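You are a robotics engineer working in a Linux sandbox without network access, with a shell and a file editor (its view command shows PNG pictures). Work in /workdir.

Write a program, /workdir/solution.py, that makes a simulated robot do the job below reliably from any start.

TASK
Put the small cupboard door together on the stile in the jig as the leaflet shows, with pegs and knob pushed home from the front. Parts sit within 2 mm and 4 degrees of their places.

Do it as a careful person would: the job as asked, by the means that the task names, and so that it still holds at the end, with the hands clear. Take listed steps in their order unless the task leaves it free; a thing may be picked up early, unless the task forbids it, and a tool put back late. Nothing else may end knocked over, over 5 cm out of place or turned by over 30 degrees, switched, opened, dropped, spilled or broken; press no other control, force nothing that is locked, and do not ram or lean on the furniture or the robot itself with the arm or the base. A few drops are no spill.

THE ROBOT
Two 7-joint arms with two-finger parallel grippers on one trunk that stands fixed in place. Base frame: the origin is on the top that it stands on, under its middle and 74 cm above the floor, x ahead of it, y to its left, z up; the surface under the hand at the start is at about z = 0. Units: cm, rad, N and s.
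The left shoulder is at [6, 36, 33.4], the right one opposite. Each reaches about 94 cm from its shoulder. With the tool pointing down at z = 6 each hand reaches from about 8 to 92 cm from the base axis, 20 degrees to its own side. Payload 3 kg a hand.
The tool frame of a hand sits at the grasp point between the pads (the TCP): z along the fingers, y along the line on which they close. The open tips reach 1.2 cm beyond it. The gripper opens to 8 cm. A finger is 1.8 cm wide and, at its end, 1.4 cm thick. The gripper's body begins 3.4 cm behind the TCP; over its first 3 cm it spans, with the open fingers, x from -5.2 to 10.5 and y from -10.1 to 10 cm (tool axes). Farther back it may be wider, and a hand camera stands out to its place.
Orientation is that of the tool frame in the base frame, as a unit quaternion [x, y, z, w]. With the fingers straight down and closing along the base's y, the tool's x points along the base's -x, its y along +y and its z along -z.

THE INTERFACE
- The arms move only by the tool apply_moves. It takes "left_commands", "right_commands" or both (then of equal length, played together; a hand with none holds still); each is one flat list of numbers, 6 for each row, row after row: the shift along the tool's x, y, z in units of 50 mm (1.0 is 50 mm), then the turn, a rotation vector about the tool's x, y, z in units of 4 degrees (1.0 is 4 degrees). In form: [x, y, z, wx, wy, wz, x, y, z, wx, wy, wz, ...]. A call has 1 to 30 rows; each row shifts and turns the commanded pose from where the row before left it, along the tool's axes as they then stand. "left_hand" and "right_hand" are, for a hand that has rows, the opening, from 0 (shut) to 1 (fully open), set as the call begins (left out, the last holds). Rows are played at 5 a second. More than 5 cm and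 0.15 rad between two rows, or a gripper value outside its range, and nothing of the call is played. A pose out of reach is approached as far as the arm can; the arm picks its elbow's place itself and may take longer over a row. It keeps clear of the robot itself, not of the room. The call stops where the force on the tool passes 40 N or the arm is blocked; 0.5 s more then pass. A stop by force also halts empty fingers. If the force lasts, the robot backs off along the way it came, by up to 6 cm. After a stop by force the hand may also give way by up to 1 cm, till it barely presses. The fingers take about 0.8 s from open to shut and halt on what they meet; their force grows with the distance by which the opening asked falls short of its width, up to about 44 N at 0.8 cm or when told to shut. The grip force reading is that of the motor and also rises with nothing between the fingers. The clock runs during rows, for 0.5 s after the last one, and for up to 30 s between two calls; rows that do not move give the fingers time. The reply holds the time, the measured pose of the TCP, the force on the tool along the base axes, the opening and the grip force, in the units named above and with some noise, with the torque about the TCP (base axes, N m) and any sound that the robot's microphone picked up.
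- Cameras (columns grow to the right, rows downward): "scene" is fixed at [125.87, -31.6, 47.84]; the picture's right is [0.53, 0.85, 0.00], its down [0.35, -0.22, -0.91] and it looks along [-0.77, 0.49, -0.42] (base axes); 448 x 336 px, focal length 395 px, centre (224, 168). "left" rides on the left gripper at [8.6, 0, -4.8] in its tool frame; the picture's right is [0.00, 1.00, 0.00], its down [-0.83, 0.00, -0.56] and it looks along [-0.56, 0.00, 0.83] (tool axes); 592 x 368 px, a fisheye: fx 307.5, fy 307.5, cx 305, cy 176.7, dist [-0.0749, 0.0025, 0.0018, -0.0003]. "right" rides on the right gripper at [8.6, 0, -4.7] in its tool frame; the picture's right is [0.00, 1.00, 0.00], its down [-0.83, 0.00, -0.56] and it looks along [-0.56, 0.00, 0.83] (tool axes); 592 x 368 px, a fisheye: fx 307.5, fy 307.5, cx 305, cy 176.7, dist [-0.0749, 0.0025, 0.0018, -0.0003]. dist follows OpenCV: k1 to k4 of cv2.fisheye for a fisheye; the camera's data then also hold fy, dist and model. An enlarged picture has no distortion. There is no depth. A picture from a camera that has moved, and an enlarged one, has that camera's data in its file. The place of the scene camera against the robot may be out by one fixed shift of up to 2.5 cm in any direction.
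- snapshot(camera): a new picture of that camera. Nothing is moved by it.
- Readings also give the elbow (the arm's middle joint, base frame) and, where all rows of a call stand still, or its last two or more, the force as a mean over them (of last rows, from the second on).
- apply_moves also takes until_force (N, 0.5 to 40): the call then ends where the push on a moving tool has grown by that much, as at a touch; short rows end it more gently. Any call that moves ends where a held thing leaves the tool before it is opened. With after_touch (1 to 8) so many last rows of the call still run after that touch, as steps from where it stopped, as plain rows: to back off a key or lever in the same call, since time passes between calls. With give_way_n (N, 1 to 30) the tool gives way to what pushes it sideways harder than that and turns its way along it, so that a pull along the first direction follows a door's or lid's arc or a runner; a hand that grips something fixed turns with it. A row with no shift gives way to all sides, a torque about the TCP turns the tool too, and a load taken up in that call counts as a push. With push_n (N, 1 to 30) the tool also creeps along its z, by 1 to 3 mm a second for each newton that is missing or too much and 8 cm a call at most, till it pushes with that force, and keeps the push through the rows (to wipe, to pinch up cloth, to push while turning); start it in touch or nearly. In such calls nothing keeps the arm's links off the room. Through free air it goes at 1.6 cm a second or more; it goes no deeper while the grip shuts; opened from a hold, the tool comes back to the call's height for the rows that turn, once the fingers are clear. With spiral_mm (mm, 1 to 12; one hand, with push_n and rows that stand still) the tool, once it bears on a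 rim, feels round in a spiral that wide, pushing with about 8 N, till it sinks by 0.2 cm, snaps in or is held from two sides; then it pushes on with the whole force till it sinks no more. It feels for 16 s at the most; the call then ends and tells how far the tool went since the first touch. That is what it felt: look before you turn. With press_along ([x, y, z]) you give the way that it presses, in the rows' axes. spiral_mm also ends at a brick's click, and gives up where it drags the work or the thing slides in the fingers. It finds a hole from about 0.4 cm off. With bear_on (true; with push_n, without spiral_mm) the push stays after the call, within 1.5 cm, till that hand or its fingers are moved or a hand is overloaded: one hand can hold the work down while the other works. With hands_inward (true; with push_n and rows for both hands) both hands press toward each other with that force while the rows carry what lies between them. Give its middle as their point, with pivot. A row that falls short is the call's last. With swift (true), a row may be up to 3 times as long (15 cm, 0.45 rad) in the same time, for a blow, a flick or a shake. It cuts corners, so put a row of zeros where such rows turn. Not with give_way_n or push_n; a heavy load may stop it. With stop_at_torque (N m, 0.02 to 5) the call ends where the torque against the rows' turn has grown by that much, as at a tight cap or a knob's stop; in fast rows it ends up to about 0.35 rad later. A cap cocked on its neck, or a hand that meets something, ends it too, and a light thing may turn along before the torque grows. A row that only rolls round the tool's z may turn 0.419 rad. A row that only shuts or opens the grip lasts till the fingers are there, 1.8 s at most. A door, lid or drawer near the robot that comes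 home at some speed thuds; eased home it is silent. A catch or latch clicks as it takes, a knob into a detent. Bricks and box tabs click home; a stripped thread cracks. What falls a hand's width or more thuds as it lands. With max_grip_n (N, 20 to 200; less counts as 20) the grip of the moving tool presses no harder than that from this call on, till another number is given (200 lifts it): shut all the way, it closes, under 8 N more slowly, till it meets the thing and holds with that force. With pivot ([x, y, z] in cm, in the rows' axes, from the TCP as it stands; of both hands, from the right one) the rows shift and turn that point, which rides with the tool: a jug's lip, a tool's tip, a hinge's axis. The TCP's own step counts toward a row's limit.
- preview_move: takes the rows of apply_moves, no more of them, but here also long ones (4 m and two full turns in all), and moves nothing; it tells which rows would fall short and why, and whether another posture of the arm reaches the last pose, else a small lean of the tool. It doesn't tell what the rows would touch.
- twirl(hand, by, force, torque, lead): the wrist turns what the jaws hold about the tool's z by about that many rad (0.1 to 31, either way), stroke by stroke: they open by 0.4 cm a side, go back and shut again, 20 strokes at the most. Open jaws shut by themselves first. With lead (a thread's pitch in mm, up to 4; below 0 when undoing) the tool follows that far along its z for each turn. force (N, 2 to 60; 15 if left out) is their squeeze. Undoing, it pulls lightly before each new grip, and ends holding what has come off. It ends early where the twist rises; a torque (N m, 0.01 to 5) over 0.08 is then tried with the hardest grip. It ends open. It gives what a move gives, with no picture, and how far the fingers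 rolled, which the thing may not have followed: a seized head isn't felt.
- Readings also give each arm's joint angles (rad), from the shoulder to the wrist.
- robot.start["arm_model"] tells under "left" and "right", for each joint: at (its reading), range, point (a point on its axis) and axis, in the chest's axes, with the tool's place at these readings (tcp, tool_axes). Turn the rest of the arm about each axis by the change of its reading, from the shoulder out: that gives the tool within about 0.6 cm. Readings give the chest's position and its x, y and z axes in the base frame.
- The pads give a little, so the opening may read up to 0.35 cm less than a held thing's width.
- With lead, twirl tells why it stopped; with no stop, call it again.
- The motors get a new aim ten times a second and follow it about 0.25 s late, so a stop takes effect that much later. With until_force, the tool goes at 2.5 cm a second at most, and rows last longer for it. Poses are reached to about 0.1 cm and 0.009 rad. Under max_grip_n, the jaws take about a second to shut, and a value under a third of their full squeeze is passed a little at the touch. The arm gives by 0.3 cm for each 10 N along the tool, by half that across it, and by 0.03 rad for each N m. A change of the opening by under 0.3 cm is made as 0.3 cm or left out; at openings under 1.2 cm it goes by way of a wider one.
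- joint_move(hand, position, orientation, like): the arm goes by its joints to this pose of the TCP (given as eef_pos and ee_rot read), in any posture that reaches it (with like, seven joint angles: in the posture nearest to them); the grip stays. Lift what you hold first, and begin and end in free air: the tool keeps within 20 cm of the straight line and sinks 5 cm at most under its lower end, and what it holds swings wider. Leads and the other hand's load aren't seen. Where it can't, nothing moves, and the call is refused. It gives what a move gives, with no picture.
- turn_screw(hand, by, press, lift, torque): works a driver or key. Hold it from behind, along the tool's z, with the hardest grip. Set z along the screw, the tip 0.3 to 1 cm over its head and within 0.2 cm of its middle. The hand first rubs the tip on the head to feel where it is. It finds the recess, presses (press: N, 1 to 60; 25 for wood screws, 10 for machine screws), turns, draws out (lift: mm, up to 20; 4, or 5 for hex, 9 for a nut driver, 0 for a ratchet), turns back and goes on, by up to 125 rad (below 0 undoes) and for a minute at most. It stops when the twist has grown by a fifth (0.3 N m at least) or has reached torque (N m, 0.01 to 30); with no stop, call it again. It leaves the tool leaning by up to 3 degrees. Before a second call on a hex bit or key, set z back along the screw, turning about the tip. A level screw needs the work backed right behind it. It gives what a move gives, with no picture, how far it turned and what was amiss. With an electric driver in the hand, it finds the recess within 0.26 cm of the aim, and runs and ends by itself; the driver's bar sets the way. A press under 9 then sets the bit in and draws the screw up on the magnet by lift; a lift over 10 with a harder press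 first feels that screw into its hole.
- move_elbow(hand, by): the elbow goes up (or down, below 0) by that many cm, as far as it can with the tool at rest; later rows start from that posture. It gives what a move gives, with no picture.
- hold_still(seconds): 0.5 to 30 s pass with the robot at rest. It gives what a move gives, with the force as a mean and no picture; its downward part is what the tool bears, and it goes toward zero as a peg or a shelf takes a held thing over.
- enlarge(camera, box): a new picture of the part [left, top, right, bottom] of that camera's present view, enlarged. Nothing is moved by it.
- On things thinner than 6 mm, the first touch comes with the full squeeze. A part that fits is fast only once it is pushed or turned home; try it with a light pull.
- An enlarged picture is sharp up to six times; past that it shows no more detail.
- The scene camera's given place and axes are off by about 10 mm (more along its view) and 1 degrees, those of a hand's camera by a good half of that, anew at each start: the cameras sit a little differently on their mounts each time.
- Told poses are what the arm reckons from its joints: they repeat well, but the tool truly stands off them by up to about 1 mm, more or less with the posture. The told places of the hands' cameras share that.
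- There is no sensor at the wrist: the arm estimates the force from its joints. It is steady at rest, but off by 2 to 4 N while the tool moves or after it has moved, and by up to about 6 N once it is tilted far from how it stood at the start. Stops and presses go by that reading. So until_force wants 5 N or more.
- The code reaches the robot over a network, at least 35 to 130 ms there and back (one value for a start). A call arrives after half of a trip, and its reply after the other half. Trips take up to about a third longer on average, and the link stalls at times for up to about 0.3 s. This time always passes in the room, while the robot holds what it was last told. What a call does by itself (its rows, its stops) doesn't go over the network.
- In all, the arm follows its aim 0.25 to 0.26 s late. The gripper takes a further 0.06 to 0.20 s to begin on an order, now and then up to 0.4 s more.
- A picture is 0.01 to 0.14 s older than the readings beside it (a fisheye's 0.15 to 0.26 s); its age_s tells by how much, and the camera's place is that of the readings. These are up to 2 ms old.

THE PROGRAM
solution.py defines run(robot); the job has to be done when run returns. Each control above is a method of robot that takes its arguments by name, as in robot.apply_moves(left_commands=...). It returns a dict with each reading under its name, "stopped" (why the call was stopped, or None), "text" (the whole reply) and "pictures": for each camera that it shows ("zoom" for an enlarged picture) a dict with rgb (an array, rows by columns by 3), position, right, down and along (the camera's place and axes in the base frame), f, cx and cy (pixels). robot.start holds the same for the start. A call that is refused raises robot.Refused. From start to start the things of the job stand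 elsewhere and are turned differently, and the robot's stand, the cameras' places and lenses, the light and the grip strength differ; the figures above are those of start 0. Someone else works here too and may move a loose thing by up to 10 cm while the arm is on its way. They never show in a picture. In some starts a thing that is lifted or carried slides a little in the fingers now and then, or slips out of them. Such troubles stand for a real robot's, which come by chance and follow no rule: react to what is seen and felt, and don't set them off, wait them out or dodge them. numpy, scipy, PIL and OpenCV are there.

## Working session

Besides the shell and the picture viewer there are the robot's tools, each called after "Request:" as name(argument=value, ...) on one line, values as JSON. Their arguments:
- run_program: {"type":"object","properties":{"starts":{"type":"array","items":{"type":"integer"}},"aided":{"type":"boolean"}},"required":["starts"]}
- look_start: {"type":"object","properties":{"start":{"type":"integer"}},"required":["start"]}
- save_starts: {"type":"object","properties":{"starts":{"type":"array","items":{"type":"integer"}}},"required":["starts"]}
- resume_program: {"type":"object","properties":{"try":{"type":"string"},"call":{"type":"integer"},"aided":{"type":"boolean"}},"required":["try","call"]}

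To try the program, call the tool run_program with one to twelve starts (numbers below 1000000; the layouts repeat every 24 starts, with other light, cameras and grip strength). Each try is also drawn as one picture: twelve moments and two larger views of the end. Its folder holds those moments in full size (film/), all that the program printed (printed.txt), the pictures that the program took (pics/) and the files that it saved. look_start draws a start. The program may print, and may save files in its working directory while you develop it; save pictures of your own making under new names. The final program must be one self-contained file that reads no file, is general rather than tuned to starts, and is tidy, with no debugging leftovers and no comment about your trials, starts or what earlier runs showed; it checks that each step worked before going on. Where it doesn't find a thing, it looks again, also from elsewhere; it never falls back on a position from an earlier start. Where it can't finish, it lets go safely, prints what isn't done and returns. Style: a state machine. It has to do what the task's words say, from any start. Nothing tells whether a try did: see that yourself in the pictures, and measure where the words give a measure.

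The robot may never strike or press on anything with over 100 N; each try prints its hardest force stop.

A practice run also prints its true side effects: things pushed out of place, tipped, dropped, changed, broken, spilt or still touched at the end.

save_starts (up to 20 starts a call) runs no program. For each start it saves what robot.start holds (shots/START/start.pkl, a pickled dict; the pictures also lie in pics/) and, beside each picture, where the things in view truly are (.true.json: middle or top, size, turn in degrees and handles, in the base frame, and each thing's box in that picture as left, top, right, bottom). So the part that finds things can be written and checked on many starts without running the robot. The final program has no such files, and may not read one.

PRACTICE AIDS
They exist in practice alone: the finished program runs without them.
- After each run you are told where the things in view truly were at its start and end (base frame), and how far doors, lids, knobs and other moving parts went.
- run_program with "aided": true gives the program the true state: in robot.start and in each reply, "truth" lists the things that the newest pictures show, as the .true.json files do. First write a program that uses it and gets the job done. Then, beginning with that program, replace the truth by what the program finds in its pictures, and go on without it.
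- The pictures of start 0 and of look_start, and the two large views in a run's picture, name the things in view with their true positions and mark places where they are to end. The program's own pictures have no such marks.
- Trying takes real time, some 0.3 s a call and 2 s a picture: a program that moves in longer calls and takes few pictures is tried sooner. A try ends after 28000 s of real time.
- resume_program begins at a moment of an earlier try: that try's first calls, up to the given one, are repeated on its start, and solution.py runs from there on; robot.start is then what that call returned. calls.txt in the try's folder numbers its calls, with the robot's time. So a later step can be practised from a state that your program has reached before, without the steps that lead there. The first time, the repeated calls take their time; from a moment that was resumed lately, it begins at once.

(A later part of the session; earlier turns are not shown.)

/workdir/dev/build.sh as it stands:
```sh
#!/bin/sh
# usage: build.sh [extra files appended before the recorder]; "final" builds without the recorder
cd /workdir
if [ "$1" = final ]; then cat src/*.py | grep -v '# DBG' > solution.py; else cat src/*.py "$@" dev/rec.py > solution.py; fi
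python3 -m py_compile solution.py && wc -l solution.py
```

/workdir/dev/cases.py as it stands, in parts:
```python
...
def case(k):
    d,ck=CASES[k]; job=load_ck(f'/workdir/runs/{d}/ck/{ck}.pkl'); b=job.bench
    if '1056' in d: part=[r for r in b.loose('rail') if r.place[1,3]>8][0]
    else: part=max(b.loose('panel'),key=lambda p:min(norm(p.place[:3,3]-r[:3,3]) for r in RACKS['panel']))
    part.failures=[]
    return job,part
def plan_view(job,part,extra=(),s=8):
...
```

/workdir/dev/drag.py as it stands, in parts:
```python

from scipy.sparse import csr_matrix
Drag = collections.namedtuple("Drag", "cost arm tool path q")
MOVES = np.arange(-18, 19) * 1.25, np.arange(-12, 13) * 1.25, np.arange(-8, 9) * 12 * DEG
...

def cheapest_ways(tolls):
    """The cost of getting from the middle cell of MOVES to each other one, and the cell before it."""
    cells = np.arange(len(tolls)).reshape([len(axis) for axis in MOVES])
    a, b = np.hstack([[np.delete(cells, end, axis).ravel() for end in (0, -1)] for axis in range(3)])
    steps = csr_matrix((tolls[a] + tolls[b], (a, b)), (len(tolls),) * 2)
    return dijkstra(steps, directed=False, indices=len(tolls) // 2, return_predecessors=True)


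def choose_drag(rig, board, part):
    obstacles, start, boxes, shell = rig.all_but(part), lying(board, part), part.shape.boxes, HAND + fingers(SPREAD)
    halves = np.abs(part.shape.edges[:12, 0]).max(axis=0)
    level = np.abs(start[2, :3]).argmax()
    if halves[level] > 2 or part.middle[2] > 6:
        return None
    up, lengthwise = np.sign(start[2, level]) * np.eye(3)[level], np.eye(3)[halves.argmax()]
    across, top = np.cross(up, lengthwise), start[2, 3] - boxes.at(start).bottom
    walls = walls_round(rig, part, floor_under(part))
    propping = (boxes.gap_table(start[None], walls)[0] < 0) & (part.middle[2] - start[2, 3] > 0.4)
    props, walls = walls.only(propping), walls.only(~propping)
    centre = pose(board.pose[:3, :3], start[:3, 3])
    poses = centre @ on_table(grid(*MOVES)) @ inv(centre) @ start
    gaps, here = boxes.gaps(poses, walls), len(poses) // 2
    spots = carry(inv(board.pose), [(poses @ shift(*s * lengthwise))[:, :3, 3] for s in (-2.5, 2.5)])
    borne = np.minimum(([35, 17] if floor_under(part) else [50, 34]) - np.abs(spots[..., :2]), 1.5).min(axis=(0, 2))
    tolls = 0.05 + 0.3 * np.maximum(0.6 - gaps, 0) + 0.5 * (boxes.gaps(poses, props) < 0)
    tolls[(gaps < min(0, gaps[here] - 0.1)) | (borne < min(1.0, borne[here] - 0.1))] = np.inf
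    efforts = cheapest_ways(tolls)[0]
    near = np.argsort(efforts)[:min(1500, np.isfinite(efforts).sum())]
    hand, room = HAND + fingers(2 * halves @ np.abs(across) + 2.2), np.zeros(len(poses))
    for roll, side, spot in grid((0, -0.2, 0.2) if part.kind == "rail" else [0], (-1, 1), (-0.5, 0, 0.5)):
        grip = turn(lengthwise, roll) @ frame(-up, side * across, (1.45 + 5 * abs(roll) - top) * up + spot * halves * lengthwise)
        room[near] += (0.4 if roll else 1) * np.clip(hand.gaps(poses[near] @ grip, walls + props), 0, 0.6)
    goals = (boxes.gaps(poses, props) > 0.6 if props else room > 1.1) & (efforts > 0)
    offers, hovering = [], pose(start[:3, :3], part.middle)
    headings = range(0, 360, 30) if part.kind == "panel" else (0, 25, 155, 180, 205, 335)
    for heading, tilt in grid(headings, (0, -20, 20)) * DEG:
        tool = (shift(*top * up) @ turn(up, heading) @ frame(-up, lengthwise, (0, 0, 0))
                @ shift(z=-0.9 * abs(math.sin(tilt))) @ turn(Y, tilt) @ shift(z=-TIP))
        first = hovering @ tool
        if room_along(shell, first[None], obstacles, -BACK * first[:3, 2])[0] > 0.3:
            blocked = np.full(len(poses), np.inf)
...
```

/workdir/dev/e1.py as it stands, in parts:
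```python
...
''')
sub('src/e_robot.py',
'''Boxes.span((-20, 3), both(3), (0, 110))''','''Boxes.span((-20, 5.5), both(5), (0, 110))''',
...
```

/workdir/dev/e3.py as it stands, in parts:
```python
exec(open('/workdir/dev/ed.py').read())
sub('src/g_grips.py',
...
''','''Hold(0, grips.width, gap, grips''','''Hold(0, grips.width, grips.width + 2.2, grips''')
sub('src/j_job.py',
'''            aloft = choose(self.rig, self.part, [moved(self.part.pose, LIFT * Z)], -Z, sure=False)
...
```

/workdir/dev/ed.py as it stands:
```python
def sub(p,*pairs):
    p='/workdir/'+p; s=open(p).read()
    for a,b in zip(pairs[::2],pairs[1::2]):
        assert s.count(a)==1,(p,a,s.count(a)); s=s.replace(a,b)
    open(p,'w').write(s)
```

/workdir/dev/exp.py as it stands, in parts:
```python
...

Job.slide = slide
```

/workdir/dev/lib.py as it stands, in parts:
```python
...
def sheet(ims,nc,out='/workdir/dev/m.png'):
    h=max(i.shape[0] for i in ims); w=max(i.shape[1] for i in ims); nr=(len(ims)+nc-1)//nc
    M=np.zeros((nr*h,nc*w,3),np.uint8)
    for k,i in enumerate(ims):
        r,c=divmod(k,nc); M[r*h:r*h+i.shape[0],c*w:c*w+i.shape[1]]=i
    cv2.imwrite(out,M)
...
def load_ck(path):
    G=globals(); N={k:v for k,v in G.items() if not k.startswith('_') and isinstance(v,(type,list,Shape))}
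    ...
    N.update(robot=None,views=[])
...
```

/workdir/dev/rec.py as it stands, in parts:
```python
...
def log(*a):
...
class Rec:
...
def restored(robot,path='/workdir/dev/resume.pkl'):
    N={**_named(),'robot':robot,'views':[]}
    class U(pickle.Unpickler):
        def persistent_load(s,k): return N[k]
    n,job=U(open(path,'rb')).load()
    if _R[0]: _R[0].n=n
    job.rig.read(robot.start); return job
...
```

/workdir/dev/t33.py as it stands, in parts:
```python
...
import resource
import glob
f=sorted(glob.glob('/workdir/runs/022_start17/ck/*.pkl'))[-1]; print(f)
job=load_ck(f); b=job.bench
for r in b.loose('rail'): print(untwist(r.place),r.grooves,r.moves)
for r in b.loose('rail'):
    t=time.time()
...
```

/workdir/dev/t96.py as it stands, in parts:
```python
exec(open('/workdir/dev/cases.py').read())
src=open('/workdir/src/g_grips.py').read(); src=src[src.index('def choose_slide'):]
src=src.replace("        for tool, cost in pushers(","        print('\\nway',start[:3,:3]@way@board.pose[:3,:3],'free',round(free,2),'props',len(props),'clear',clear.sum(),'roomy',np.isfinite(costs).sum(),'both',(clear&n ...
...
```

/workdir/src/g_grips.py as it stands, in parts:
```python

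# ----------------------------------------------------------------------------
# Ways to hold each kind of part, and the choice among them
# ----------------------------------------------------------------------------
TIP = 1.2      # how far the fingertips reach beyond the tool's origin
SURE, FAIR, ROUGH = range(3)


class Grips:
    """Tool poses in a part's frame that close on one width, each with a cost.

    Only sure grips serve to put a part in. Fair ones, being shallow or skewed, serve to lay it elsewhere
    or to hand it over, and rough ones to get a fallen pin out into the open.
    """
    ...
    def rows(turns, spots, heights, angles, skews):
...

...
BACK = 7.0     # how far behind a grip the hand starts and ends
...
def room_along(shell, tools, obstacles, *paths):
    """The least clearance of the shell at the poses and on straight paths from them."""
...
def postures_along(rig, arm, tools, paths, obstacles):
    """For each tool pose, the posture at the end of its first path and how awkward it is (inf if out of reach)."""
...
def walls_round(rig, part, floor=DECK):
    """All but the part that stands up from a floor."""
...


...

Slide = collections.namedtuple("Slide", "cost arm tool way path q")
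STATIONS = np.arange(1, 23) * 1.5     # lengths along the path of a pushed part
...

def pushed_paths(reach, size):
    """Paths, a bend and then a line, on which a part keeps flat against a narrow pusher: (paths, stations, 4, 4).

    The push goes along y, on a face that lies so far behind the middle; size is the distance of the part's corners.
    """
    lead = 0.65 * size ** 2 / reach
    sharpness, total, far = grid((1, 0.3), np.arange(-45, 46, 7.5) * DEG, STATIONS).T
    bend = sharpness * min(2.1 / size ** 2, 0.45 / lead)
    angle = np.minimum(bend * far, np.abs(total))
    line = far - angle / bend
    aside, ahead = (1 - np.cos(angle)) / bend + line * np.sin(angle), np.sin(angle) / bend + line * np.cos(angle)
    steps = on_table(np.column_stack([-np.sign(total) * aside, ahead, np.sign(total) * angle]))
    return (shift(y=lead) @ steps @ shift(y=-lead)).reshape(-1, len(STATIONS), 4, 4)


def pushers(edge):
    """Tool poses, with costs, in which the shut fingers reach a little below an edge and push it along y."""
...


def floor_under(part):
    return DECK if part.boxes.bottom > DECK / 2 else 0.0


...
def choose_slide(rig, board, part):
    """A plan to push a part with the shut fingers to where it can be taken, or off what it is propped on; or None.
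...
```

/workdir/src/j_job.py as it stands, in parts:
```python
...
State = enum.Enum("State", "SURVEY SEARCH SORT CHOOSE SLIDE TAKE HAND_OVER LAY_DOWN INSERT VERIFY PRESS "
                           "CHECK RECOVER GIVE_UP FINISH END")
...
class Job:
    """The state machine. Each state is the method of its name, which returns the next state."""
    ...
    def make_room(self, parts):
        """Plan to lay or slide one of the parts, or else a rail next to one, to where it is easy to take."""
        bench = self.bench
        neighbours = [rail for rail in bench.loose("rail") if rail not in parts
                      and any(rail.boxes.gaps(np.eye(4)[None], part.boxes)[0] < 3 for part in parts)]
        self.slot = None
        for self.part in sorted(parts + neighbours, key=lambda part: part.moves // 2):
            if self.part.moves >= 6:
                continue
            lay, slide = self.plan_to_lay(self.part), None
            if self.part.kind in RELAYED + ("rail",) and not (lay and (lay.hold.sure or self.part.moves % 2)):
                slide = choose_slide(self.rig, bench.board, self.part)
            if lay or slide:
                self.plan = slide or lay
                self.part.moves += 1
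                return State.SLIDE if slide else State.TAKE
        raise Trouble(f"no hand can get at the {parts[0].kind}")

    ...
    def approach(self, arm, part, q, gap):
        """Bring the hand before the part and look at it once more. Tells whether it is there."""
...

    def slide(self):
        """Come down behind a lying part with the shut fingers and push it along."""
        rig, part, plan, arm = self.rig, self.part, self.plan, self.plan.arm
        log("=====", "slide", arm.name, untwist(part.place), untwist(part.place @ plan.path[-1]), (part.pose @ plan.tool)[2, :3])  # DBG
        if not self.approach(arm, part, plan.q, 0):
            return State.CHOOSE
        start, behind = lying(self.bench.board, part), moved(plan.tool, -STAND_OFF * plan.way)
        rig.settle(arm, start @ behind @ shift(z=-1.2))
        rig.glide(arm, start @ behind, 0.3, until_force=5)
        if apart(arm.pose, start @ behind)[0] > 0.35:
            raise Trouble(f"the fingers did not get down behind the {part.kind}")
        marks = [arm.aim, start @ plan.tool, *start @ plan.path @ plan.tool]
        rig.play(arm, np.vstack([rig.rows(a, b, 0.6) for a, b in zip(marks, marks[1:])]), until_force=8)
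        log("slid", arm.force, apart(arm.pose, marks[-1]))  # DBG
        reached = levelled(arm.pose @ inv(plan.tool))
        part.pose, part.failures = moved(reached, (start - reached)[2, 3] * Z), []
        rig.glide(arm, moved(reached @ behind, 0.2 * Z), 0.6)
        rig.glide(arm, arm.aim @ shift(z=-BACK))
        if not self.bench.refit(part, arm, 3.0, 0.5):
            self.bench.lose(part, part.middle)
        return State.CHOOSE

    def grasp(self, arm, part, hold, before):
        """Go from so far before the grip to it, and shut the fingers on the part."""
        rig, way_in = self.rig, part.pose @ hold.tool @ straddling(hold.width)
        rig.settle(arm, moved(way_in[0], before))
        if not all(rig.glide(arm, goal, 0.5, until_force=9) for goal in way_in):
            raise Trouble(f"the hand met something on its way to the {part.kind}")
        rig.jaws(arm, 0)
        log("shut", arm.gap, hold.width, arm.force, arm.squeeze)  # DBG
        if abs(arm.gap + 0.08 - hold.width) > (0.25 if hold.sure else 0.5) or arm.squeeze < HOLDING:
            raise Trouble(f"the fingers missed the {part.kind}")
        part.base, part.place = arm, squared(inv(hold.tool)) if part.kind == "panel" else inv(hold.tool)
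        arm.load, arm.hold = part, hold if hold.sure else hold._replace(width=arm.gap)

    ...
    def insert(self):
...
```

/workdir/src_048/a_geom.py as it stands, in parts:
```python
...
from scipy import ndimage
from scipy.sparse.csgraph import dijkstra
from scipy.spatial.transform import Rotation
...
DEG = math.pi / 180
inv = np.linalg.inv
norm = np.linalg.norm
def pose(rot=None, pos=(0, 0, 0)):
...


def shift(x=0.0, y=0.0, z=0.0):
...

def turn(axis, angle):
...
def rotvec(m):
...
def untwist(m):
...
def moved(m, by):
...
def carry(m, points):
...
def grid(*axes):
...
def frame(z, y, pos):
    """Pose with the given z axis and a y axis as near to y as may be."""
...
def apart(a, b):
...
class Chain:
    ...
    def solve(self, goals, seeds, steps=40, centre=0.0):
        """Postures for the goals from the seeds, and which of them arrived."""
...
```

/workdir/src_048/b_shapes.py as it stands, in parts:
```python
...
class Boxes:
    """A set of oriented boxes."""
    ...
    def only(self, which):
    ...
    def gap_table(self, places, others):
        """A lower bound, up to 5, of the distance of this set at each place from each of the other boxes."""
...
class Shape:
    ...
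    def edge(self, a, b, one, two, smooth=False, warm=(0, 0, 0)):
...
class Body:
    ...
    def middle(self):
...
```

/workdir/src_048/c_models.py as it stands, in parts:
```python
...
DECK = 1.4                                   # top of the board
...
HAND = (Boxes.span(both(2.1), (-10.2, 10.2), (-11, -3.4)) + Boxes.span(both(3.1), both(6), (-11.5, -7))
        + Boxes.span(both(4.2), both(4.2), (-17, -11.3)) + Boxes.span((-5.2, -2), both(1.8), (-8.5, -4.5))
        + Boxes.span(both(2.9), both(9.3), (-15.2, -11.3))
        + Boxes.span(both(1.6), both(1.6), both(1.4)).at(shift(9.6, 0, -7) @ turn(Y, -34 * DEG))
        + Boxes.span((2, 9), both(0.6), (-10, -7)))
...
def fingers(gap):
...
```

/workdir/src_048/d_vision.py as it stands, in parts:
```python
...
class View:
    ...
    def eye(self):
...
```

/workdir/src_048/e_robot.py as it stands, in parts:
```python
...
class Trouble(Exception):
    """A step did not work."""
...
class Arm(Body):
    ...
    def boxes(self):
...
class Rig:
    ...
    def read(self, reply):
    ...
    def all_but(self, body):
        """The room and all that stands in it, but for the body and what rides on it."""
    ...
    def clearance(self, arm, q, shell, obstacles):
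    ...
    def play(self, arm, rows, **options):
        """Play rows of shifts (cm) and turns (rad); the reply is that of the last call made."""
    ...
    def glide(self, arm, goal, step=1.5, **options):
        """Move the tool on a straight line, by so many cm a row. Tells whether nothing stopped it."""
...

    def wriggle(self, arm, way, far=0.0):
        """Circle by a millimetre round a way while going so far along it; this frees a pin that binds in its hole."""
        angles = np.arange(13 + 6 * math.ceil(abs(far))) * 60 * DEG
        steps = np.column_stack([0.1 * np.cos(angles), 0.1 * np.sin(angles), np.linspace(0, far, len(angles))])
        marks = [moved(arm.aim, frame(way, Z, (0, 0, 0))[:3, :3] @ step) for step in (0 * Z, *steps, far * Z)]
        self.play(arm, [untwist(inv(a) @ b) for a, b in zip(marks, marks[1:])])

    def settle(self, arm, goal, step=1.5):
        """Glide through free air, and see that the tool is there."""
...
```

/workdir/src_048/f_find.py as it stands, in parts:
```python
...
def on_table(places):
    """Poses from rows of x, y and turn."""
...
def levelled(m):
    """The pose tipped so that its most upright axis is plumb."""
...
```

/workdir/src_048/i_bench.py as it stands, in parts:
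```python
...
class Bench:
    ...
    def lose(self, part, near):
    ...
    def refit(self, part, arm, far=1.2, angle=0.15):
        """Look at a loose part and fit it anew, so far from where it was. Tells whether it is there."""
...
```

Request:
resume_program(try="048_start1056", call=79, aided=true)

```text
start 1056: the program ran to its end; ended at 582 s after 219 calls; force stops 0; side effects: none; picture: runs/050_start1056/film.png
truly, at the start (base frame, cm): knob stile middle [58.3, 11.7, 3.0], turned 135.0 degrees; end rail middle [83.5, -5.2, 2.4], turned -178.0 degrees; middle rail middle [78.7, -0.8, 8.3], turned -57.0 degrees; end rail middle [49.4, -10.2, 2.4], turned -151.0 degrees; cherry door panel middle [30.1, 18.7, 6.5], turned 135.0 degrees; cherry door panel middle [24.8, 13.4, 6.5], turned 135.0 degrees; walnut peg middle [45.4, 24.8, 3.2], turned 135.0 degrees; walnut peg middle [42.2, 28.0, 3.2], turned 135.0 degrees; walnut peg middle [39.0, 31.2, 3.2], turned 135.0 degrees; walnut peg middle [35.8, 34.4, 3.2], turned 135.0 degrees; walnut door knob middle [36.2, 24.9, 3.2], turned 135.0 degrees; hinge stile middle [47.0, 0.3, 6.0], turned 135.0 degrees; door board middle [50.6, 3.9, 3.6], turned 135.0 degrees
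truly, at the end (base frame, cm): knob stile middle [58.3, 11.7, 3.0], turned 135.0 degrees; end rail middle [54.1, -6.8, 12.1], turned 135.0 degrees; middle rail middle [47.1, 0.3, 12.1], turned -45.0 degrees; end rail middle [49.5, -10.3, 2.4], turned -151.0 degrees; cherry door panel middle [30.1, 18.7, 6.5], turned 135.0 degrees; cherry door panel middle [24.8, 13.4, 6.5], turned 135.0 degrees; walnut peg middle [45.3, 24.9, 3.2], turned 136.0 degrees; walnut peg middle [42.2, 28.1, 3.2], turned 136.0 degrees; walnut peg middle [39.0, 31.2, 3.2], turned 136.0 degrees; walnut peg middle [35.8, 34.4, 3.2], turned 136.0 degrees; walnut door knob middle [36.2, 24.9, 3.2], turned 135.0 degrees
Not done: end rail, panel, panel, knob stile, peg, peg, peg, peg, knob (no hand can get at the rail)
real 550 cpu 162
```

```bash
cd /workdir; grep -v 'seek\|find\|align\|track' runs/050_start1056/log.txt | cut -c1-600 | head -70
```

```text
[80 t0] --- SLIDE
[86 t185] [-9.1, 10.7] [-9.1, 10.7] [-9.1, 10.7] [-10.3, 10.7] [-11.6, 10.7] [-11.6, 10.7] [-12.8, 10.7] [-12.8, 10.7] [-14.1, 10.7] [-14.1, 10.7] [-15.3, 10.7] [-15.3, 10.7] [-15.3, 10.7] [-16.6, 10.7] [-16.6, 10.7] [-16.6, 9.5] [-16.6, 8.2] [-16.6, 7.0] [-16.6, 5.7] [-17.8, 5.7] [-17.8, 4.5] [-17.8, 3.2] [-17.8, 2.0] [-17.8, 0.7] [-17.8, -0.5] [-17.8, -1.8] [-16.6, -1.8]
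[90 t190] Traceback (most recent call last):
  File "solution.py", line 2352, in run
    self.state = getattr(self, self.state.name.lower())()
                 ~~~~~~~~~~~~~~~~~~~~~~~~~~~~~~~~~~~~~~^^
  File "solution.py", line 3020, in slide
    truth("touch")
    ~~~~~^^^^^^^^^
  File "solution.py", line 3013, in truth
    log(tag, "part", carry(inv(B), t["centre"]), t.get("turn_deg", t.get("turn")), "tool", untwist(inv(first) @ arm.pose), "F", arm.force @ B[:3, :3], {k: v for k, v in t.items() if "turn" in k or "yaw" in k})
    ~~~^^^^^^^^^^^^^^^^^^^^^^^^^^^^^^^^^^^^^^^^^^^^^^^^^^^^^^^^^^^^^^^^^^^^^^^^^^^^^^^^^^^^^^^^^^^^^^^^^^^^^^^^^^^^^^^^^^^^^^^^^^^^^^^^^^^^^^^^^^^^^^^^^^^^^^^^^^^^^^^^^^^^^^^^^^^^^^^^^^^^^^^^^^^^^^^^^^^^^^^^^^
  File "solution.py", line 3036, in log
    a=[' '.join(f'{getattr(k,"kind",k)[:5]}:{v[0]:.2f}/{v[1]}' for k,v in x.items()) if isinstance(x,dict) else ' '.join(map(str,x)) if isinstance(x,list) else x for x in a]
       ~~~~~~~~^^^^^^^^^^^^^^^^^^^^^^^^^^^^^^^^^^^^^^^^^^^^^^^^^^^^^^^^^^^^^^^^^^^^^
  File "solution.py", line 3036, in <genexpr>
    a=[' '.join(f'{getattr(k,"kind",k)[:5]}:{v[0]:.2f}/{v[1]}' for k,v in x.items()) if isinstance(x,dict) else ' '.join(map(str,x)) if isinstance(x,list) else x for x in a]
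                                             ~^^^
TypeError: 'float' object is not subscriptable

[90 t190] !!! trouble in SLIDE 'float' object is not subscriptable
[90 t190] --- RECOVER
[97 t201] --- SLIDE
[103 t224] [-9.1, 10.7] [-9.1, 10.7] [-9.1, 10.7] [-10.4, 10.7] [-11.6, 10.7] [-11.6, 10.7] [-12.9, 10.7] [-12.9, 10.7] [-14.1, 10.7] [-14.1, 10.7] [-15.4, 10.7] [-15.4, 10.7] [-15.4, 10.7] [-16.6, 10.7] [-16.6, 9.5] [-16.6, 9.5] [-16.6, 8.2] [-16.6, 7.0] [-16.6, 5.7] [-17.9, 5.7] [-17.9, 4.5] [-17.9, 3.2] [-17.9, 2.0] [-17.9, 0.7] [-17.9, -0.5] [-17.9, -1.8] [-16.6, -1.8]
[107 t228] Traceback (most recent call last):
  File "solution.py", line 2352, in run
    self.state = getattr(self, self.state.name.lower())()
                 ~~~~~~~~~~~~~~~~~~~~~~~~~~~~~~~~~~~~~~^^
  File "solution.py", line 3020, in slide
    truth("touch")
    ~~~~~^^^^^^^^^
  File "solution.py", line 3013, in truth
    log(tag, "part", carry(inv(B), t["centre"]), t.get("turn_deg", t.get("turn")), "tool", untwist(inv(first) @ arm.pose), "F", arm.force @ B[:3, :3], {k: v for k, v in t.items() if "turn" in k or "yaw" in k})
    ~~~^^^^^^^^^^^^^^^^^^^^^^^^^^^^^^^^^^^^^^^^^^^^^^^^^^^^^^^^^^^^^^^^^^^^^^^^^^^^^^^^^^^^^^^^^^^^^^^^^^^^^^^^^^^^^^^^^^^^^^^^^^^^^^^^^^^^^^^^^^^^^^^^^^^^^^^^^^^^^^^^^^^^^^^^^^^^^^^^^^^^^^^^^^^^^^^^^^^^^^^^^^
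  File "solution.py", line 3036, in log
    a=[' '.join(f'{getattr(k,"kind",k)[:5]}:{v[0]:.2f}/{v[1]}' for k,v in x.items()) if isinstance(x,dict) else ' '.join(map(str,x)) if isinstance(x,list) else x for x in a]
       ~~~~~~~~^^^^^^^^^^^^^^^^^^^^^^^^^^^^^^^^^^^^^^^^^^^^^^^^^^^^^^^^^^^^^^^^^^^^^
  File "solution.py", line 3036, in <genexpr>
    a=[' '.join(f'{getattr(k,"kind",k)[:5]}:{v[0]:.2f}/{v[1]}' for k,v in x.items()) if isinstance(x,dict) else ' '.join(map(str,x)) if isinstance(x,list) else x for x in a]
                                             ~^^^
TypeError: 'float' object is not subscriptable

[107 t228] !!! trouble in SLIDE 'float' object is not subscriptable
[107 t228] --- RECOVER
[114 t239] --- SLIDE
[120 t262] [-9.2, 10.7] [-9.2, 10.7] [-9.2, 10.7] [-10.4, 10.7] [-11.7, 10.7] [-11.7, 10.7] [-12.9, 10.7] [-12.9, 10.7] [-14.2, 10.7] [-14.2, 10.7] [-15.4, 10.7] [-15.4, 10.7] [-15.4, 10.7] [-16.7, 10.7] [-16.7, 10.7] [-16.7, 9.5] [-16.7, 8.2] [-16.7, 7.0] [-16.7, 5.7] [-17.9, 5.7] [-17.9, 4.5] [-17.9, 3.2] [-17.9, 2.0] [-17.9, 0.7] [-17.9, -0.5] [-17.9, -1.8] [-16.7, -1.8]
[124 t266] Traceback (most recent call last):
  File "solution.py", line 2352, in run
    self.state = getattr(self, self.state.name.lower())()
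                 ~~~~~~~~~~~~~~~~~~~~~~~~~~~~~~~~~~~~~~^^
  File "solution.py", line 3020, in slide
    truth("touch")
    ~~~~~^^^^^^^^^
  File "solution.py", line 3013, in truth
    log(tag, "part", carry(inv(B), t["centre"]), t.get("turn_deg", t.get("turn")), "tool", untwist(inv(first) @ arm.pose), "F", arm.force @ B[:3, :3], {k: v for k, v in t.items() if "turn" in k or "yaw" in k})
    ~~~^^^^^^^^^^^^^^^^^^^^^^^^^^^^^^^^^^^^^^^^^^^^^^^^^^^^^^^^^^^^^^^^^^^^^^^^^^^^^^^^^^^^^^^^^^^^^^^^^^^^^^^^^^^^^^^^^^^^^^^^^^^^^^^^^^^^^^^^^^^^^^^^^^^^^^^^^^^^^^^^^^^^^^^^^^^^^^^^^^^^^^^^^^^^^^^^^^^^^^^^^^
  File "solution.py", line 3036, in log
    a=[' '.join(f'{getattr(k,"kind",k)[:5]}:{v[0]:.2f}/{v[1]}' for k,v in x.items()) if isinstance(x,dict) else ' '.join(map(str,x)) if isinstance(x,list) else x for x in a]
       ~~~~~~~~^^^^^^^^^^^^^^^^^^^^^^^^^^^^^^^^^^^^^^^^^^^^^^^^^^^^^^^^^^^^^^^^^^^^^
  File "solution.py", line 3036, in <genexpr>
    a=[' '.join(f'{getattr(k,"kind",k)[:5]}:{v[0]:.2f}/{v[1]}' for k,v in x.items()) if isinstance(x,dict) else ' '.join(map(str,x)) if isinstance(x,list) else x for x in a]
                                             ~^^^
TypeError: 'float' object is not subscriptable

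[124 t266] !!! trouble in SLIDE 'float' object is not subscriptable
[124 t266] --- RECOVER
[131 t278] --- SLIDE
[137 t301] [-9.3, 10.7] [-9.3, 10.7] [-9.3, 10.7] [-10.5, 10.7] [-11.8, 10.7] [-11.8, 10.7] [-13.0, 10.7] [-13.0, 10.7] [-14.3, 10.7] [-14.3, 10.7] [-15.5, 10.7] [-15.5, 10.7] [-15.5, 10.7] [-16.8, 10.7] [-16.8, 10.7] [-16.8, 9.5] [-16.8, 8.2] [-16.8, 7.0] [-16.8, 5.7] [-16.8, 4.5] [-18.0, 4.5] [-18.0, 3.2] [-18.0, 2.0] [-18.0, 0.7] [-18.0, -0.5] [-18.0, -1.8] [-16.8, -1.8]
[141 t306] Traceback (most recent call last):
  File "solution.py", line 2352, in run
```

```bash
cd /workdir; export OMP_NUM_THREADS=1; python3 - <<'E'
s=open('dev/exp.py').read()
s=s.replace('''t.get("turn_deg", t.get("turn")), "tool"''','''str({k: v for k, v in t.items() if "turn" in k or "yaw" in k}), "tool"''').replace(''', {k: v for k, v in t.items() if "turn" in k or "yaw" in k})\n''',''')\n''')
s=s.replace("Job.slide = slide","Job.slide = slide\nJob.recover = lambda self: State.END")
open('dev/exp.py','w').write(s)
E
grep -n 'log(tag' dev/exp.py; dev/build.sh dev/drag.py dev/exp.py
```

```text
10:        log(tag, "part", carry(inv(B), t["centre"]), str({k: v for k, v in t.items() if "turn" in k or "yaw" in k}), "tool", untwist(inv(first) @ arm.pose), "F", arm.force @ B[:3, :3])
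3091 solution.py
```

Request:
resume_program(try="048_start1056", call=79, aided=true)

```text
start 1056: the program ran to its end; ended at 213 s after 38 calls; force stops 1, the hardest at 40 N; side effects: door rail end is still touched; picture: runs/051_start1056/film.png
truly, at the start (base frame, cm): knob stile middle [58.3, 11.7, 3.0], turned 135.0 degrees; end rail middle [83.5, -5.2, 2.4], turned -178.0 degrees; middle rail middle [78.7, -0.8, 8.3], turned -57.0 degrees; end rail middle [49.4, -10.2, 2.4], turned -151.0 degrees; cherry door panel middle [30.1, 18.7, 6.5], turned 135.0 degrees; cherry door panel middle [24.8, 13.4, 6.5], turned 135.0 degrees; walnut peg middle [45.4, 24.8, 3.2], turned 135.0 degrees; walnut peg middle [42.2, 28.0, 3.2], turned 135.0 degrees; walnut peg middle [39.0, 31.2, 3.2], turned 135.0 degrees; walnut peg middle [35.8, 34.4, 3.2], turned 135.0 degrees; walnut door knob middle [36.2, 24.9, 3.2], turned 135.0 degrees; hinge stile middle [47.0, 0.3, 6.0], turned 135.0 degrees; door board middle [50.6, 3.9, 3.6], turned 135.0 degrees
truly, at the end (base frame, cm): knob stile middle [58.3, 11.7, 3.0], turned 135.0 degrees; end rail middle [82.2, -10.9, 2.4], turned 150.0 degrees; middle rail middle [78.7, -0.8, 8.3], turned -57.0 degrees; end rail middle [48.9, -9.4, 2.4], turned -151.0 degrees; cherry door panel middle [30.1, 18.7, 6.5], turned 135.0 degrees; cherry door panel middle [24.8, 13.4, 6.5], turned 135.0 degrees; walnut peg middle [45.4, 24.9, 3.2], turned 135.0 degrees; walnut peg middle [42.2, 28.1, 3.2], turned 135.0 degrees; walnut peg middle [39.0, 31.2, 3.2], turned 135.0 degrees; walnut peg middle [35.8, 34.4, 3.2], turned 135.0 degrees; walnut door knob middle [36.2, 24.9, 3.2], turned 135.0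 degrees; hinge stile middle [47.0, 0.3, 6.0], turned 135.0 degrees; door board middle [50.6, 3.9, 3.6], turned 135.0 degrees; cupboard door leaflet middle [27.8, -17.7, 13.3], turned 127.0 degrees
real 75 cpu 19
```

```bash
cd /workdir; grep -v 'seek\|find\|align\|track' runs/051_start1056/log.txt | cut -c1-300 | tail -n +3 | head -30
```

```text
[90 t189] touch part [-9.135 10.731  2.403] {'yaw': -150.0} tool [-0.031 -0.022 -0.006  0.    -0.     0.   ] F [-0.     0.283  1.6  ]
[93 t191] 8 -1.5 0 part [-10.337  10.661   2.403] {'yaw': -150.0} tool [-0.407 -1.385  0.006 -0.001 -0.002  0.   ] F [2.403 0.143 7.6  ]
[96 t193] 8 -1.5 0 part [-11.822  10.591   2.403] {'yaw': -150.0} tool [-0.907 -2.876 -0.001 -0.001 -0.002  0.   ] F [ 0.847 -0.988  7.3  ]
[99 t196] 8 3 0 part [-8.994 10.59   2.404] {'yaw': -150.0} tool [-0.104 -0.075  0.004  0.001 -0.002  0.002] F [-2.83   0.285  6.299]
[102 t199] 8 0 0.2 part [-8.923 10.519  2.404] {'yaw': -153.0} tool [-0.124 -0.041  0.004  0.002  0.001  0.196] F [-1.698  1.134  8.399]
[105 t202] 8 0 -0.2 part [-8.923 10.661  2.404] {'yaw': -151.0} tool [-0.129 -0.032  0.004  0.     0.     0.006] F [0.564 0.992 8.7  ]
[108 t204] 15 -3 0 part [-11.751  10.52    2.403] {'yaw': -151.0} tool [-1.    -2.733 -0.021 -0.002 -0.001  0.   ] F [ 4.098  0.285 16.101]
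[111 t207] 15 3 0 part [-9.135 10.448  2.404] {'yaw': -151.0} tool [-0.348 -0.213  0.004  0.001 -0.002 -0.002] F [-7.498  1.137 14.698]
[114 t210] 4 -3 0 part [-10.125  10.59    2.403] {'yaw': -151.0} tool [-0.87  -2.901  0.009 -0.002 -0.001  0.   ] F [2.192 0.353 1.2  ]
[115 t213]    [apply_moves stopped] stopped in row 9 (right hand): the force on the tool passed its limit at 40 N (the re
[117 t213] 4 3 0 part [-8.216 10.519  2.404] {'yaw': -151.0} tool [-0.25  -0.791 -0.005 -0.002 -0.001  0.   ] F [-0.707 -0.141 -0.1  ]
[117 t213] time: 212.7
left_eef_pos: [39.0, 48.58, 45.98]
left_ee_rot: [0.001, 1.0, 0.0, 0.002]
left_wrist_force: [-0.1, -1.1, 0.3]
left_ft_torque: [0.23, -0.04, 0.02]
left_finger_gap: 7.99
left_gripper_force: 0.1
left_joint angles: [-0.363, -0.654, -0.002, 2.356, 0.002, 1.438, -0.367]
left_elbow: [-5.91, 31.49, 63.52]
right_eef_pos: [49.98, -10.75, 4.62]
right_ee_rot: [-0.255, 0.967, 0.0, 0.0]
right_wrist_force: [0.6, -0.4, -0.1]
right_ft_torque: [0.1, 0.19, 0.23]
right_finger_gap: 2.01
right_gripper_force: 0.2
right_joint angles: [0.501, 0.438, 0.017, 2.349, -0.023, 0.354, 0.021]
right_elbow: [24.3, -2
```

```bash
cd /workdir; export OMP_NUM_THREADS=1; python3 - <<'E'
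s=open('src/g_grips.py').read()
i=s.index('Slide = collections.namedtuple'); 
head,tail=s[:i].rstrip('\n')+'\n',s[i:]
pp=tail[tail.index('def pushed_paths'):tail.index('def floor_under')]
open('src/g_grips.py','w').write(head)
open('src/g_slides.py','w').write('''

# ----------------------------------------------------------------------------
# Sliding a part that lies where no hand can take it
# ----------------------------------------------------------------------------
Slide = collections.namedtuple("Slide", "cost gap tool way path arm q", defaults=(None, None))
STAND_OFF = 0.6                       # how far behind a pushed part the fingers come down
STATIONS = np.arange(1, 23) * 1.5     # lengths along the path of a pushed part
MOVES = np.arange(-18, 19) * 1.25, np.arange(-12, 13) * 1.25, np.arange(-8, 9) * 12 * DEG     # of a dragged part


'''+pp+'''def cheapest_ways(tolls):
    """With a toll for each cell of MOVES: the cost from the middle cell to each other one, and the cell before it."""
    cells = np.arange(len(tolls)).reshape([len(axis) for axis in MOVES])
    a, b = np.hstack([[np.delete(cells, end, axis).ravel() for end in (0, -1)] for axis in range(3)])
    steps = csr_matrix((tolls[a] + tolls[b], (a, b)), (len(tolls), len(tolls)))
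    return dijkstra(steps, directed=False, indices=len(tolls) // 2, return_predecessors=True)


def floor_under(part):
    return DECK if part.boxes.bottom > DECK / 2 else 0.0


def lying(board, part):
    """The part's pose if it lay flat, where it is, on the board or the table."""
    place = levelled(part.place)
    return board.pose @ moved(place, (floor_under(part) - part.shape.boxes.at(place).bottom) * Z)


class Slides:
    """Ways to slide a part to where it can be taken, or off what it is propped on.

    A slide's tool, the way in which it presses and its path are given in the frame of the part lying flat.
    """

    def __init__(self, rig, board, part):
        self.rig, self.board, self.part, self.obstacles = rig, board, part, rig.all_but(part)
        self.start, self.boxes = lying(board, part), part.shape.boxes
        self.halves = np.abs(part.shape.edges[:12, 0]).max(axis=0)
        self.up, self.lengthwise = np.round(self.start[2, :3]), np.eye(3)[self.halves.argmax()]
        self.across = np.cross(self.up, self.lengthwise)
        self.top, self.rise = self.start[2, 3] - self.boxes.at(self.start).bottom, part.middle[2] - self.start[2, 3]
        walls = walls_round(rig, part, floor_under(part))
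        propping = (self.boxes.gap_table(self.start[None], walls)[0] < 0) & (self.rise > 0.4)
        self.props, self.walls = walls.only(propping), walls.only(~propping)

    def passing(self, poses):
        """How far the part keeps from the walls in each pose; -inf where it is blocked or would tip off an edge."""
        poses = np.vstack([self.start[None], poses])
        spots = carry(inv(self.board.pose), [(poses @ shift(*s * self.lengthwise))[:, :3, 3] for s in (-2.5, 2.5)])
        ground = [35, 17] if floor_under(self.part) else [50, 34]
        borne = np.minimum(ground - np.abs(spots[..., :2]), 1.5).min(axis=(0, 2))
        gaps = self.boxes.gaps(poses, self.walls)
        return np.where((gaps > min(0, gaps[0] - 0.1)) & (borne > min(1.0, borne[0] - 0.1)), gaps, -np.inf)[1:]

    def worth(self, poses):
        """How much room each pose of the part leaves for hands from above; -inf where it brings nothing."""
        hand, room = HAND + fingers(2 * self.halves @ np.abs(self.across) + 2.2), 0
        for roll, side, spot in grid((0, -0.2, 0.2) if self.part.kind == "rail" else [0], (-1, 1), (-0.5, 0, 0.5)):
            at = (1.45 + 5 * abs(roll) - self.top) * self.up + spot * self.halves * self.lengthwise
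            grip = turn(self.lengthwise, roll) @ frame(-self.up, side * self.across, at)
            room += (0.4 if roll else 1) * np.clip(hand.gaps(poses @ grip, self.walls + self.props), 0, 0.6)
        return np.where(self.boxes.gaps(poses, self.props) > 0.6 if self.props else room > 1.1, room, -np.inf)

    def first(self, tool, way):
        """Where the tool stands before it meets the part."""
        return self.start @ moved(tool, (self.rise * (way @ self.up) - STAND_OFF) * way)

    def enters(self, shell, first, obstacles):
        return room_along(shell, first[None], obstacles, -BACK * first[:3, 2])[0] > 0.25

    def pushes(self):
        """Slides in which the shut fingers push the part from behind."""
        shell = HAND + fingers(0)
        for way in (self.lengthwise, -self.lengthwise, self.across, -self.across):
            behind, reach = frame(self.up, way, (0, 0, 0)), self.halves @ np.abs(way)
            paths = behind @ pushed_paths(reach, norm(self.halves * (1 - np.abs(self.up)))) @ inv(behind)
            steps = paths.reshape(-1, 4, 4)
            poses = self.start @ steps
            gaps = np.minimum.accumulate(self.passing(poses).reshape(len(paths), -1), axis=1).ravel()
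            costs = (0.1 * np.tile(STATIONS, len(paths)) + 2 * norm(rotvec(steps), axis=1)
                     + 4 * np.maximum(0.6 - gaps, 0) - self.worth(poses))
            for tool, cost in pushers(np.array([0, -reach, self.halves @ np.abs(self.up)])):
                tool, live = behind @ tool, np.isfinite(gaps)
                if self.enters(shell, self.first(tool, way), self.obstacles + self.part.boxes):
                    live[live] = shell.gaps(poses[live] @ tool, self.obstacles) > 0.25
                    live = np.logical_and.accumulate(live.reshape(len(paths), -1), axis=1)
                    for row, path in zip(np.where(live, costs.reshape(live.shape) + cost, np.inf), paths):
                        yield Slide(row.min(), 0, tool, way, path[:row.argmin() + 1])

    def drags(self):
        """Slides in which the fingertips press on the part's top. Only spread fingers turn it as well."""
        moves, centre = grid(*MOVES), pose(self.board.pose[:3, :3], self.start[:3, 3])
        poses = centre @ on_table(moves) @ inv(centre) @ self.start
        tolls = (0.05 + 0.1 * np.abs(moves[:, 2]) + 0.3 * np.maximum(0.6 - self.passing(poses), 0)
                 + 0.5 * (self.boxes.gaps(poses, self.props) < 0))
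        efforts, worth = cheapest_ways(tolls)[0], np.full(len(poses), -np.inf)
        near = np.argsort(efforts)[:min(1500, np.isfinite(efforts).sum())]
        worth[near[1:]] = self.worth(poses[near[1:]])
        for gap, headings in ((5, (-15, 0, 15, 165, 180, 195)), (0, range(0, 360, 30))):
            shell, cells = HAND + fingers(gap), near[(moves[near, 2] == 0) | (gap > 0)]
            for heading, tilt in grid(headings, (0, -20, 20)) * DEG:
                tool = (turn(self.up, heading) @ frame(-self.up, self.lengthwise, self.top * self.up)
                        @ shift(z=-0.9 * abs(math.sin(tilt))) @ turn(Y, tilt) @ shift(z=-TIP))
                if self.enters(shell, self.first(tool, -self.up), self.obstacles):
                    barred = np.full(len(poses), np.inf)
                    barred[cells[shell.gaps(poses[cells] @ tool, self.obstacles) > 0.25]] = 0
                    efforts, before = cheapest_ways(tolls + barred)
                    path = [np.argmin(efforts - worth)]
                    while before[path[0]] >= 0:
                        path.insert(0, before[path[0]])
                    yield Slide(np.min(efforts - worth) + abs(tilt), gap, tool, -self.up, inv(self.start) @ poses[path])

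    def within_reach(self, slides):
        """The best of the slides that an arm can make, or None."""
        plans = []
        for slide in sorted(slides, key=lambda slide: slide.cost)[:60]:
            if slide.cost + 0.8 >= min((plan.cost for plan in plans), default=np.inf):
                break
            first = self.first(slide.tool, slide.way)
            for arm in self.rig.arms:
                q, awkward = postures_along(self.rig, arm, first[None], [-BACK * first[:3, 2]], self.obstacles)
                along, ok = arm.chain.solve(self.start @ slide.path @ slide.tool, np.repeat(q, len(slide.path), axis=0), 20)
                ok &= (arm.chain.room(along) > 0.12) & (self.rig.clearance(arm, along, Boxes(), self.obstacles) > 0)
                if np.isfinite(awkward[0]) and ok.all():
                    plans.append(slide._replace(cost=slide.cost + awkward[0], arm=arm, q=q[0]))
        return min(plans, key=lambda plan: plan.cost, default=None)

    def best(self):
        """A push, or else a drag; None if there is neither, or if the part stands up or lies high."""
        if self.top > 2 or self.rise > 4:
            return None
        return self.within_reach(self.pushes()) or self.within_reach(self.drags())
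''')
exec(open('dev/ed.py').read())
sub('src/a_geom.py',"from scipy.sparse.csgraph","from scipy.sparse import csr_matrix\nfrom scipy.sparse.csgraph")
s=open('src/j_job.py').read()
i=s.index('    def slide(self):'); j=s.index('    def grasp(self')
s=s[:i]+'''    def shove(self, arm, start, plan):
        """Come down behind a part that lies at the start pose, and push it along."""
        rig, behind = self.rig, start @ moved(plan.tool, -STAND_OFF * plan.way)
        rig.settle(arm, behind @ shift(z=-1.2))
        rig.glide(arm, behind, 0.3, until_force=5)
        if apart(arm.pose, behind)[0] > 0.35:
            raise Trouble(f"the fingers did not get down behind the {self.part.kind}")
        rig.follow(arm, [start @ plan.tool, *start @ plan.path @ plan.tool], until_force=8)

    def drag(self, arm, start, plan):
        """Press on the top of a part that lies at the start pose, or is propped there, and draw it along."""
        rig, touch = self.rig, start @ plan.tool
        rig.settle(arm, moved(touch, (1.2 + 2 * (self.part.middle[2] - start[2, 3])) * Z))
        if rig.glide(arm, moved(touch, -0.7 * Z), 0.3, until_force=5):
            raise Trouble(f"the fingers did not meet the {self.part.kind}")
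        rig.follow(arm, start @ plan.path[[0, 0, *range(len(plan.path))]] @ inv(start) @ arm.aim,
                   push_n=10, press_along=(-arm.pose[2, :3]).tolist())

    def slide(self):
        """Slide a part that no hand can take, and see where it has come to lie."""
        rig, part, plan, arm = self.rig, self.part, self.plan, self.plan.arm
        log("=====", "slide", arm.name, plan.gap, plan.way, untwist(part.place), untwist(part.place @ plan.path[-1]), (part.pose @ plan.tool)[2, :3])  # DBG
        if not self.approach(arm, part, plan.q, plan.gap):
            return State.CHOOSE
        start = lying(self.bench.board, part)
        (self.drag if start[2, :3] @ plan.way < -0.5 else self.shove)(arm, start, plan)
        log("slid", arm.force, apart(arm.pose, start @ plan.path[-1] @ plan.tool))  # DBG
        reached = levelled(arm.pose @ inv(plan.tool))
        part.pose, part.failures = moved(reached, (start - reached)[2, 3] * Z), []
        rig.glide(arm, moved(reached @ moved(plan.tool, -STAND_OFF * plan.way), 0.2 * Z), 0.6)
        rig.glide(arm, arm.aim @ shift(z=-BACK))
        wanted = part.place  # DBG
        if not self.bench.refit(part, arm, 3.0, 0.5):
            self.bench.lose(part, part.middle)
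        log("result", untwist(inv(wanted) @ part.place))  # DBG
        return State.CHOOSE

'''+s[j:]
s=s.replace("choose_slide(self.rig, bench.board, self.part)","Slides(self.rig, bench.board, self.part).best()")
open('src/j_job.py','w').write(s)
sub('src/e_robot.py',
'''    def wriggle(self''','''    def follow(self, arm, marks, **options):
        """Move the tool slowly through the poses."""
        self.play(arm, np.vstack([self.rows(a, b, 0.6) for a, b in zip([arm.aim, *marks], marks)]), **options)

    def wriggle(self''')
E
cat > dev/t99.py <<'E'
exec(open('/workdir/dev/cases.py').read())
ims=[]
for k in map(int,sys.argv[1:]):
    job,part=case(k); t=time.time(); S=Slides(job.rig,job.bench.board,part); s=S.best(); st=S.start
    print(k,s and (round(s.cost,1),s.arm.name,s.gap,st[2,:3]@s.way,untwist(inv(job.bench.board.pose)@st@s.path[-1]),(st@s.tool)[2,:3]),round(time.time()-t,1))
    if not s: print(sorted(round(x.cost,1) for x in S.drags()),S.rise,len(S.props))
    ex=[(part.shape.boxes.at(st@m),(0,160,0)) for m in s.path[-1:]]+[((HAND+fingers(s.gap)).at(st@s.tool),(255,0,0))] if s else []
    ims.append(plan_view(job,part,ex))
sheet(ims,2)
E
ls src; python3 dev/t99.py 1 4 6 7 8 9
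```

```text
a_geom.py
b_shapes.py
c_models.py
d_vision.py
e_robot.py
f_find.py
g_grips.py
g_slides.py
h_door.py
i_bench.py
j_job.py
1 (np.float64(-0.9), 'right', 5, np.float64(-0.9999997874004151), array([14.231, 13.426,  2.05 ,  0.272, -2.083, -2.083]), array([ 0.342, -0.001, -0.94 ])) 3.8
4 (np.float64(-1.1), 'right', 5, np.float64(-0.9999996378383641), array([12.02 , 13.902,  2.05 ,  0.817,  1.681,  1.681]), array([-0.001,  0.   , -1.   ])) 5.1
6 (np.float64(2.3), 'right', 0, np.float64(0.0007259084975016751), array([17.718, -2.887,  2.05 ,  1.019,  1.466,  1.466]), array([ 0.001,  0.204, -0.979])) 3.4
7 (np.float64(3.5), 'left', 0, np.float64(-0.9999948205123554), array([15.742, -4.412,  2.05 , -0.155,  2.147, -2.147]), array([ 0.34 , -0.003, -0.94 ])) 8.9
8 (np.float64(3.5), 'left', 0, np.float64(-0.9999947900726157), array([15.742, -4.412,  2.05 , -0.155,  2.147, -2.147]), array([ 0.341, -0.003, -0.94 ])) 12.5
9 (np.float64(-0.5), 'right', 5, np.float64(-0.9999921166760436), array([-15.375,   9.551,   2.4  ,   1.135,   1.318,   1.318]), array([ 0.001,  0.004, -1.   ])) 17.2
```

```bash
cd /workdir; export OMP_NUM_THREADS=1; mkdir -p dev/resumes; rm -f dev/resumes/*; for x in 048_start1067/ck/0331 048_start1060/ck/0315 048_start1056/ck/0079 048_start1064/ck/0288 048_start1057/ck/0261 048_start1062/ck/0506 047_start1049/ck/0340; do cp runs/$x.pkl dev/resumes/$(echo $x | tr '/' '_').pkl; done
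python3 - <<'E'
exec(open('dev/ed.py').read())
sub('dev/rec.py',"    n,job=U(open(path,'rb')).load()\n","""    import glob
    st=robot.start; opts=[U(open(p,'rb')).load() for p in glob.glob('/workdir/dev/resumes/*.pkl')]
    n,job=min(opts,key=lambda o:sum(norm(a.q-st[a.name+'_joint angles']) for a in o[1].rig.arms)+norm(np.array(o[1].rig.cameras['scene']['position'])-st['pictures']['scene']['position'] if 'scene' in st['pictures'] else 0))
    log('resumed',n,len(opts),sum(norm(a.q-st[a.name+'_joint angles']) for a in job.rig.arms))
""")
E
python3 - <<'E'
exec(open('/workdir/dev/lib.py').read())
for p in sorted(glob.glob('dev/resumes/*')):
    j=load_ck(p); print(p,j.rig.left.q,j.rig.right.q,dict(j.efforts))
E
cat > dev/stop.py <<'E'


_drive=Job.drive_home
def drive_home(self,arm,left):
    r=_drive(self,arm,left)
    return State.END
Job.drive_home=drive_home
E
dev/build.sh dev/stop.py
```

```text
dev/resumes/047_start1049_ck_0340.pkl [-0.37  -0.651  0.003  2.353  0.002  1.442 -0.365] [-0.37  -0.653  0.002  2.354  0.002  1.44  -0.372] {0: 4, 1: 1, 2: 1, 3: 1, 4: 9}
dev/resumes/048_start1056_ck_0079.pkl [-0.363 -0.654 -0.002  2.356  0.002  1.438 -0.367] [ 0.332  0.913 -0.028  1.293 -0.117  0.838 -0.651] {0: 2}
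dev/resumes/048_start1057_ck_0261.pkl [-0.368 -0.654  0.003  2.354  0.002  1.436 -0.367] [-0.368 -0.651  0.002  2.351  0.     1.442 -0.367] {0: 2, 1: 1, 2: 1, 3: 1, 4: 4}
dev/resumes/048_start1060_ck_0315.pkl [-0.36  -0.653 -0.003  2.354 -0.002  1.438 -0.361] [-0.367 -0.654  0.002  2.356  0.003  1.438 -0.37 ] {0: 4, 1: 1, 2: 1, 3: 1, 4: 4}
dev/resumes/048_start1062_ck_0506.pkl [-0.37  -0.648  0.005  2.349  0.002  1.443 -0.365] [-0.37  -0.653  0.003  2.354  0.003  1.438 -0.365] {0: 6, 1: 1, 2: 1, 3: 17}
dev/resumes/048_start1064_ck_0288.pkl [-0.374 -0.656  0.005  2.358  0.003  1.436 -0.37 ] [-0.368 -0.653  0.002  2.353  0.003  1.44  -0.367] {0: 3, 1: 1, 2: 1, 3: 1, 4: 4}
dev/resumes/048_start1067_ck_0331.pkl [-0.377 -0.651  0.01   2.353  0.003  1.443 -0.37 ] [-0.37  -0.653  0.002  2.354  0.005  1.438 -0.372] {0: 3, 1: 7, 2: 1, 3: 5}
3060 solution.py
```

Request:
resume_program(try="048_start1067", call=331, aided=true)

```text
start 1067: the program ran to its end; ended at 3000 s after 929 calls; force stops 0; side effects: none; picture: runs/052_start1067/film.png
truly, at the start (base frame, cm): knob stile middle [61.9, 29.3, 3.0], turned 135.0 degrees; end rail middle [47.7, 12.2, 2.4], turned -125.0 degrees; middle rail middle [74.5, 9.9, 8.3], turned 167.0 degrees; end rail middle [68.4, 16.9, 2.4], turned 55.0 degrees; cherry door panel middle [33.6, 36.4, 6.5], turned 135.0 degrees; cherry door panel middle [28.3, 31.1, 6.5], turned 135.0 degrees; walnut peg middle [48.9, 42.5, 3.2], turned 135.0 degrees; walnut peg middle [45.7, 45.7, 3.2], turned 135.0 degrees; walnut peg middle [42.5, 48.9, 3.2], turned 135.0 degrees; walnut peg middle [39.4, 52.1, 3.2], turned 135.0 degrees; walnut door knob middle [39.8, 42.6, 3.2], turned 135.0 degrees; hinge stile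 middle [50.6, 18.0, 6.0], turned 135.0 degrees; door board middle [54.1, 21.6, 3.6], turned 135.0 degrees; cupboard door leaflet middle [26.7, 1.9, 13.3], turned 129.0 degrees
truly, at the end (base frame, cm): knob stile middle [61.9, 29.3, 3.0], turned 135.0 degrees; end rail middle [57.6, 11.0, 12.1], turned 135.0 degrees; middle rail middle [50.6, 18.0, 12.1], turned 135.0 degrees; end rail middle [43.5, 25.1, 12.1], turned -45.0 degrees; cherry door panel middle [39.2, 31.9, 3.4], turned 138.0 degrees; cherry door panel middle [28.3, 31.1, 6.5], turned 135.0 degrees; walnut peg middle [48.9, 42.5, 3.2], turned 135.0 degrees; walnut peg middle [45.7, 45.7, 3.2], turned 135.0 degrees; walnut peg middle [42.5, 48.9, 3.2], turned 135.0 degrees; walnut peg middle [39.3, 52.1, 3.2], turned 135.0 degrees; walnut door knob middle [39.8, 42.6, 3.2], turned 135.0 degrees; folded orange t-shirt middle [44.4, -51.8, 3.1], turned -44.0 degrees
Not done: panel, panel, knob stile, peg, peg, peg, peg, knob (a knob is not to be found)
real 4758 cpu 2789
```

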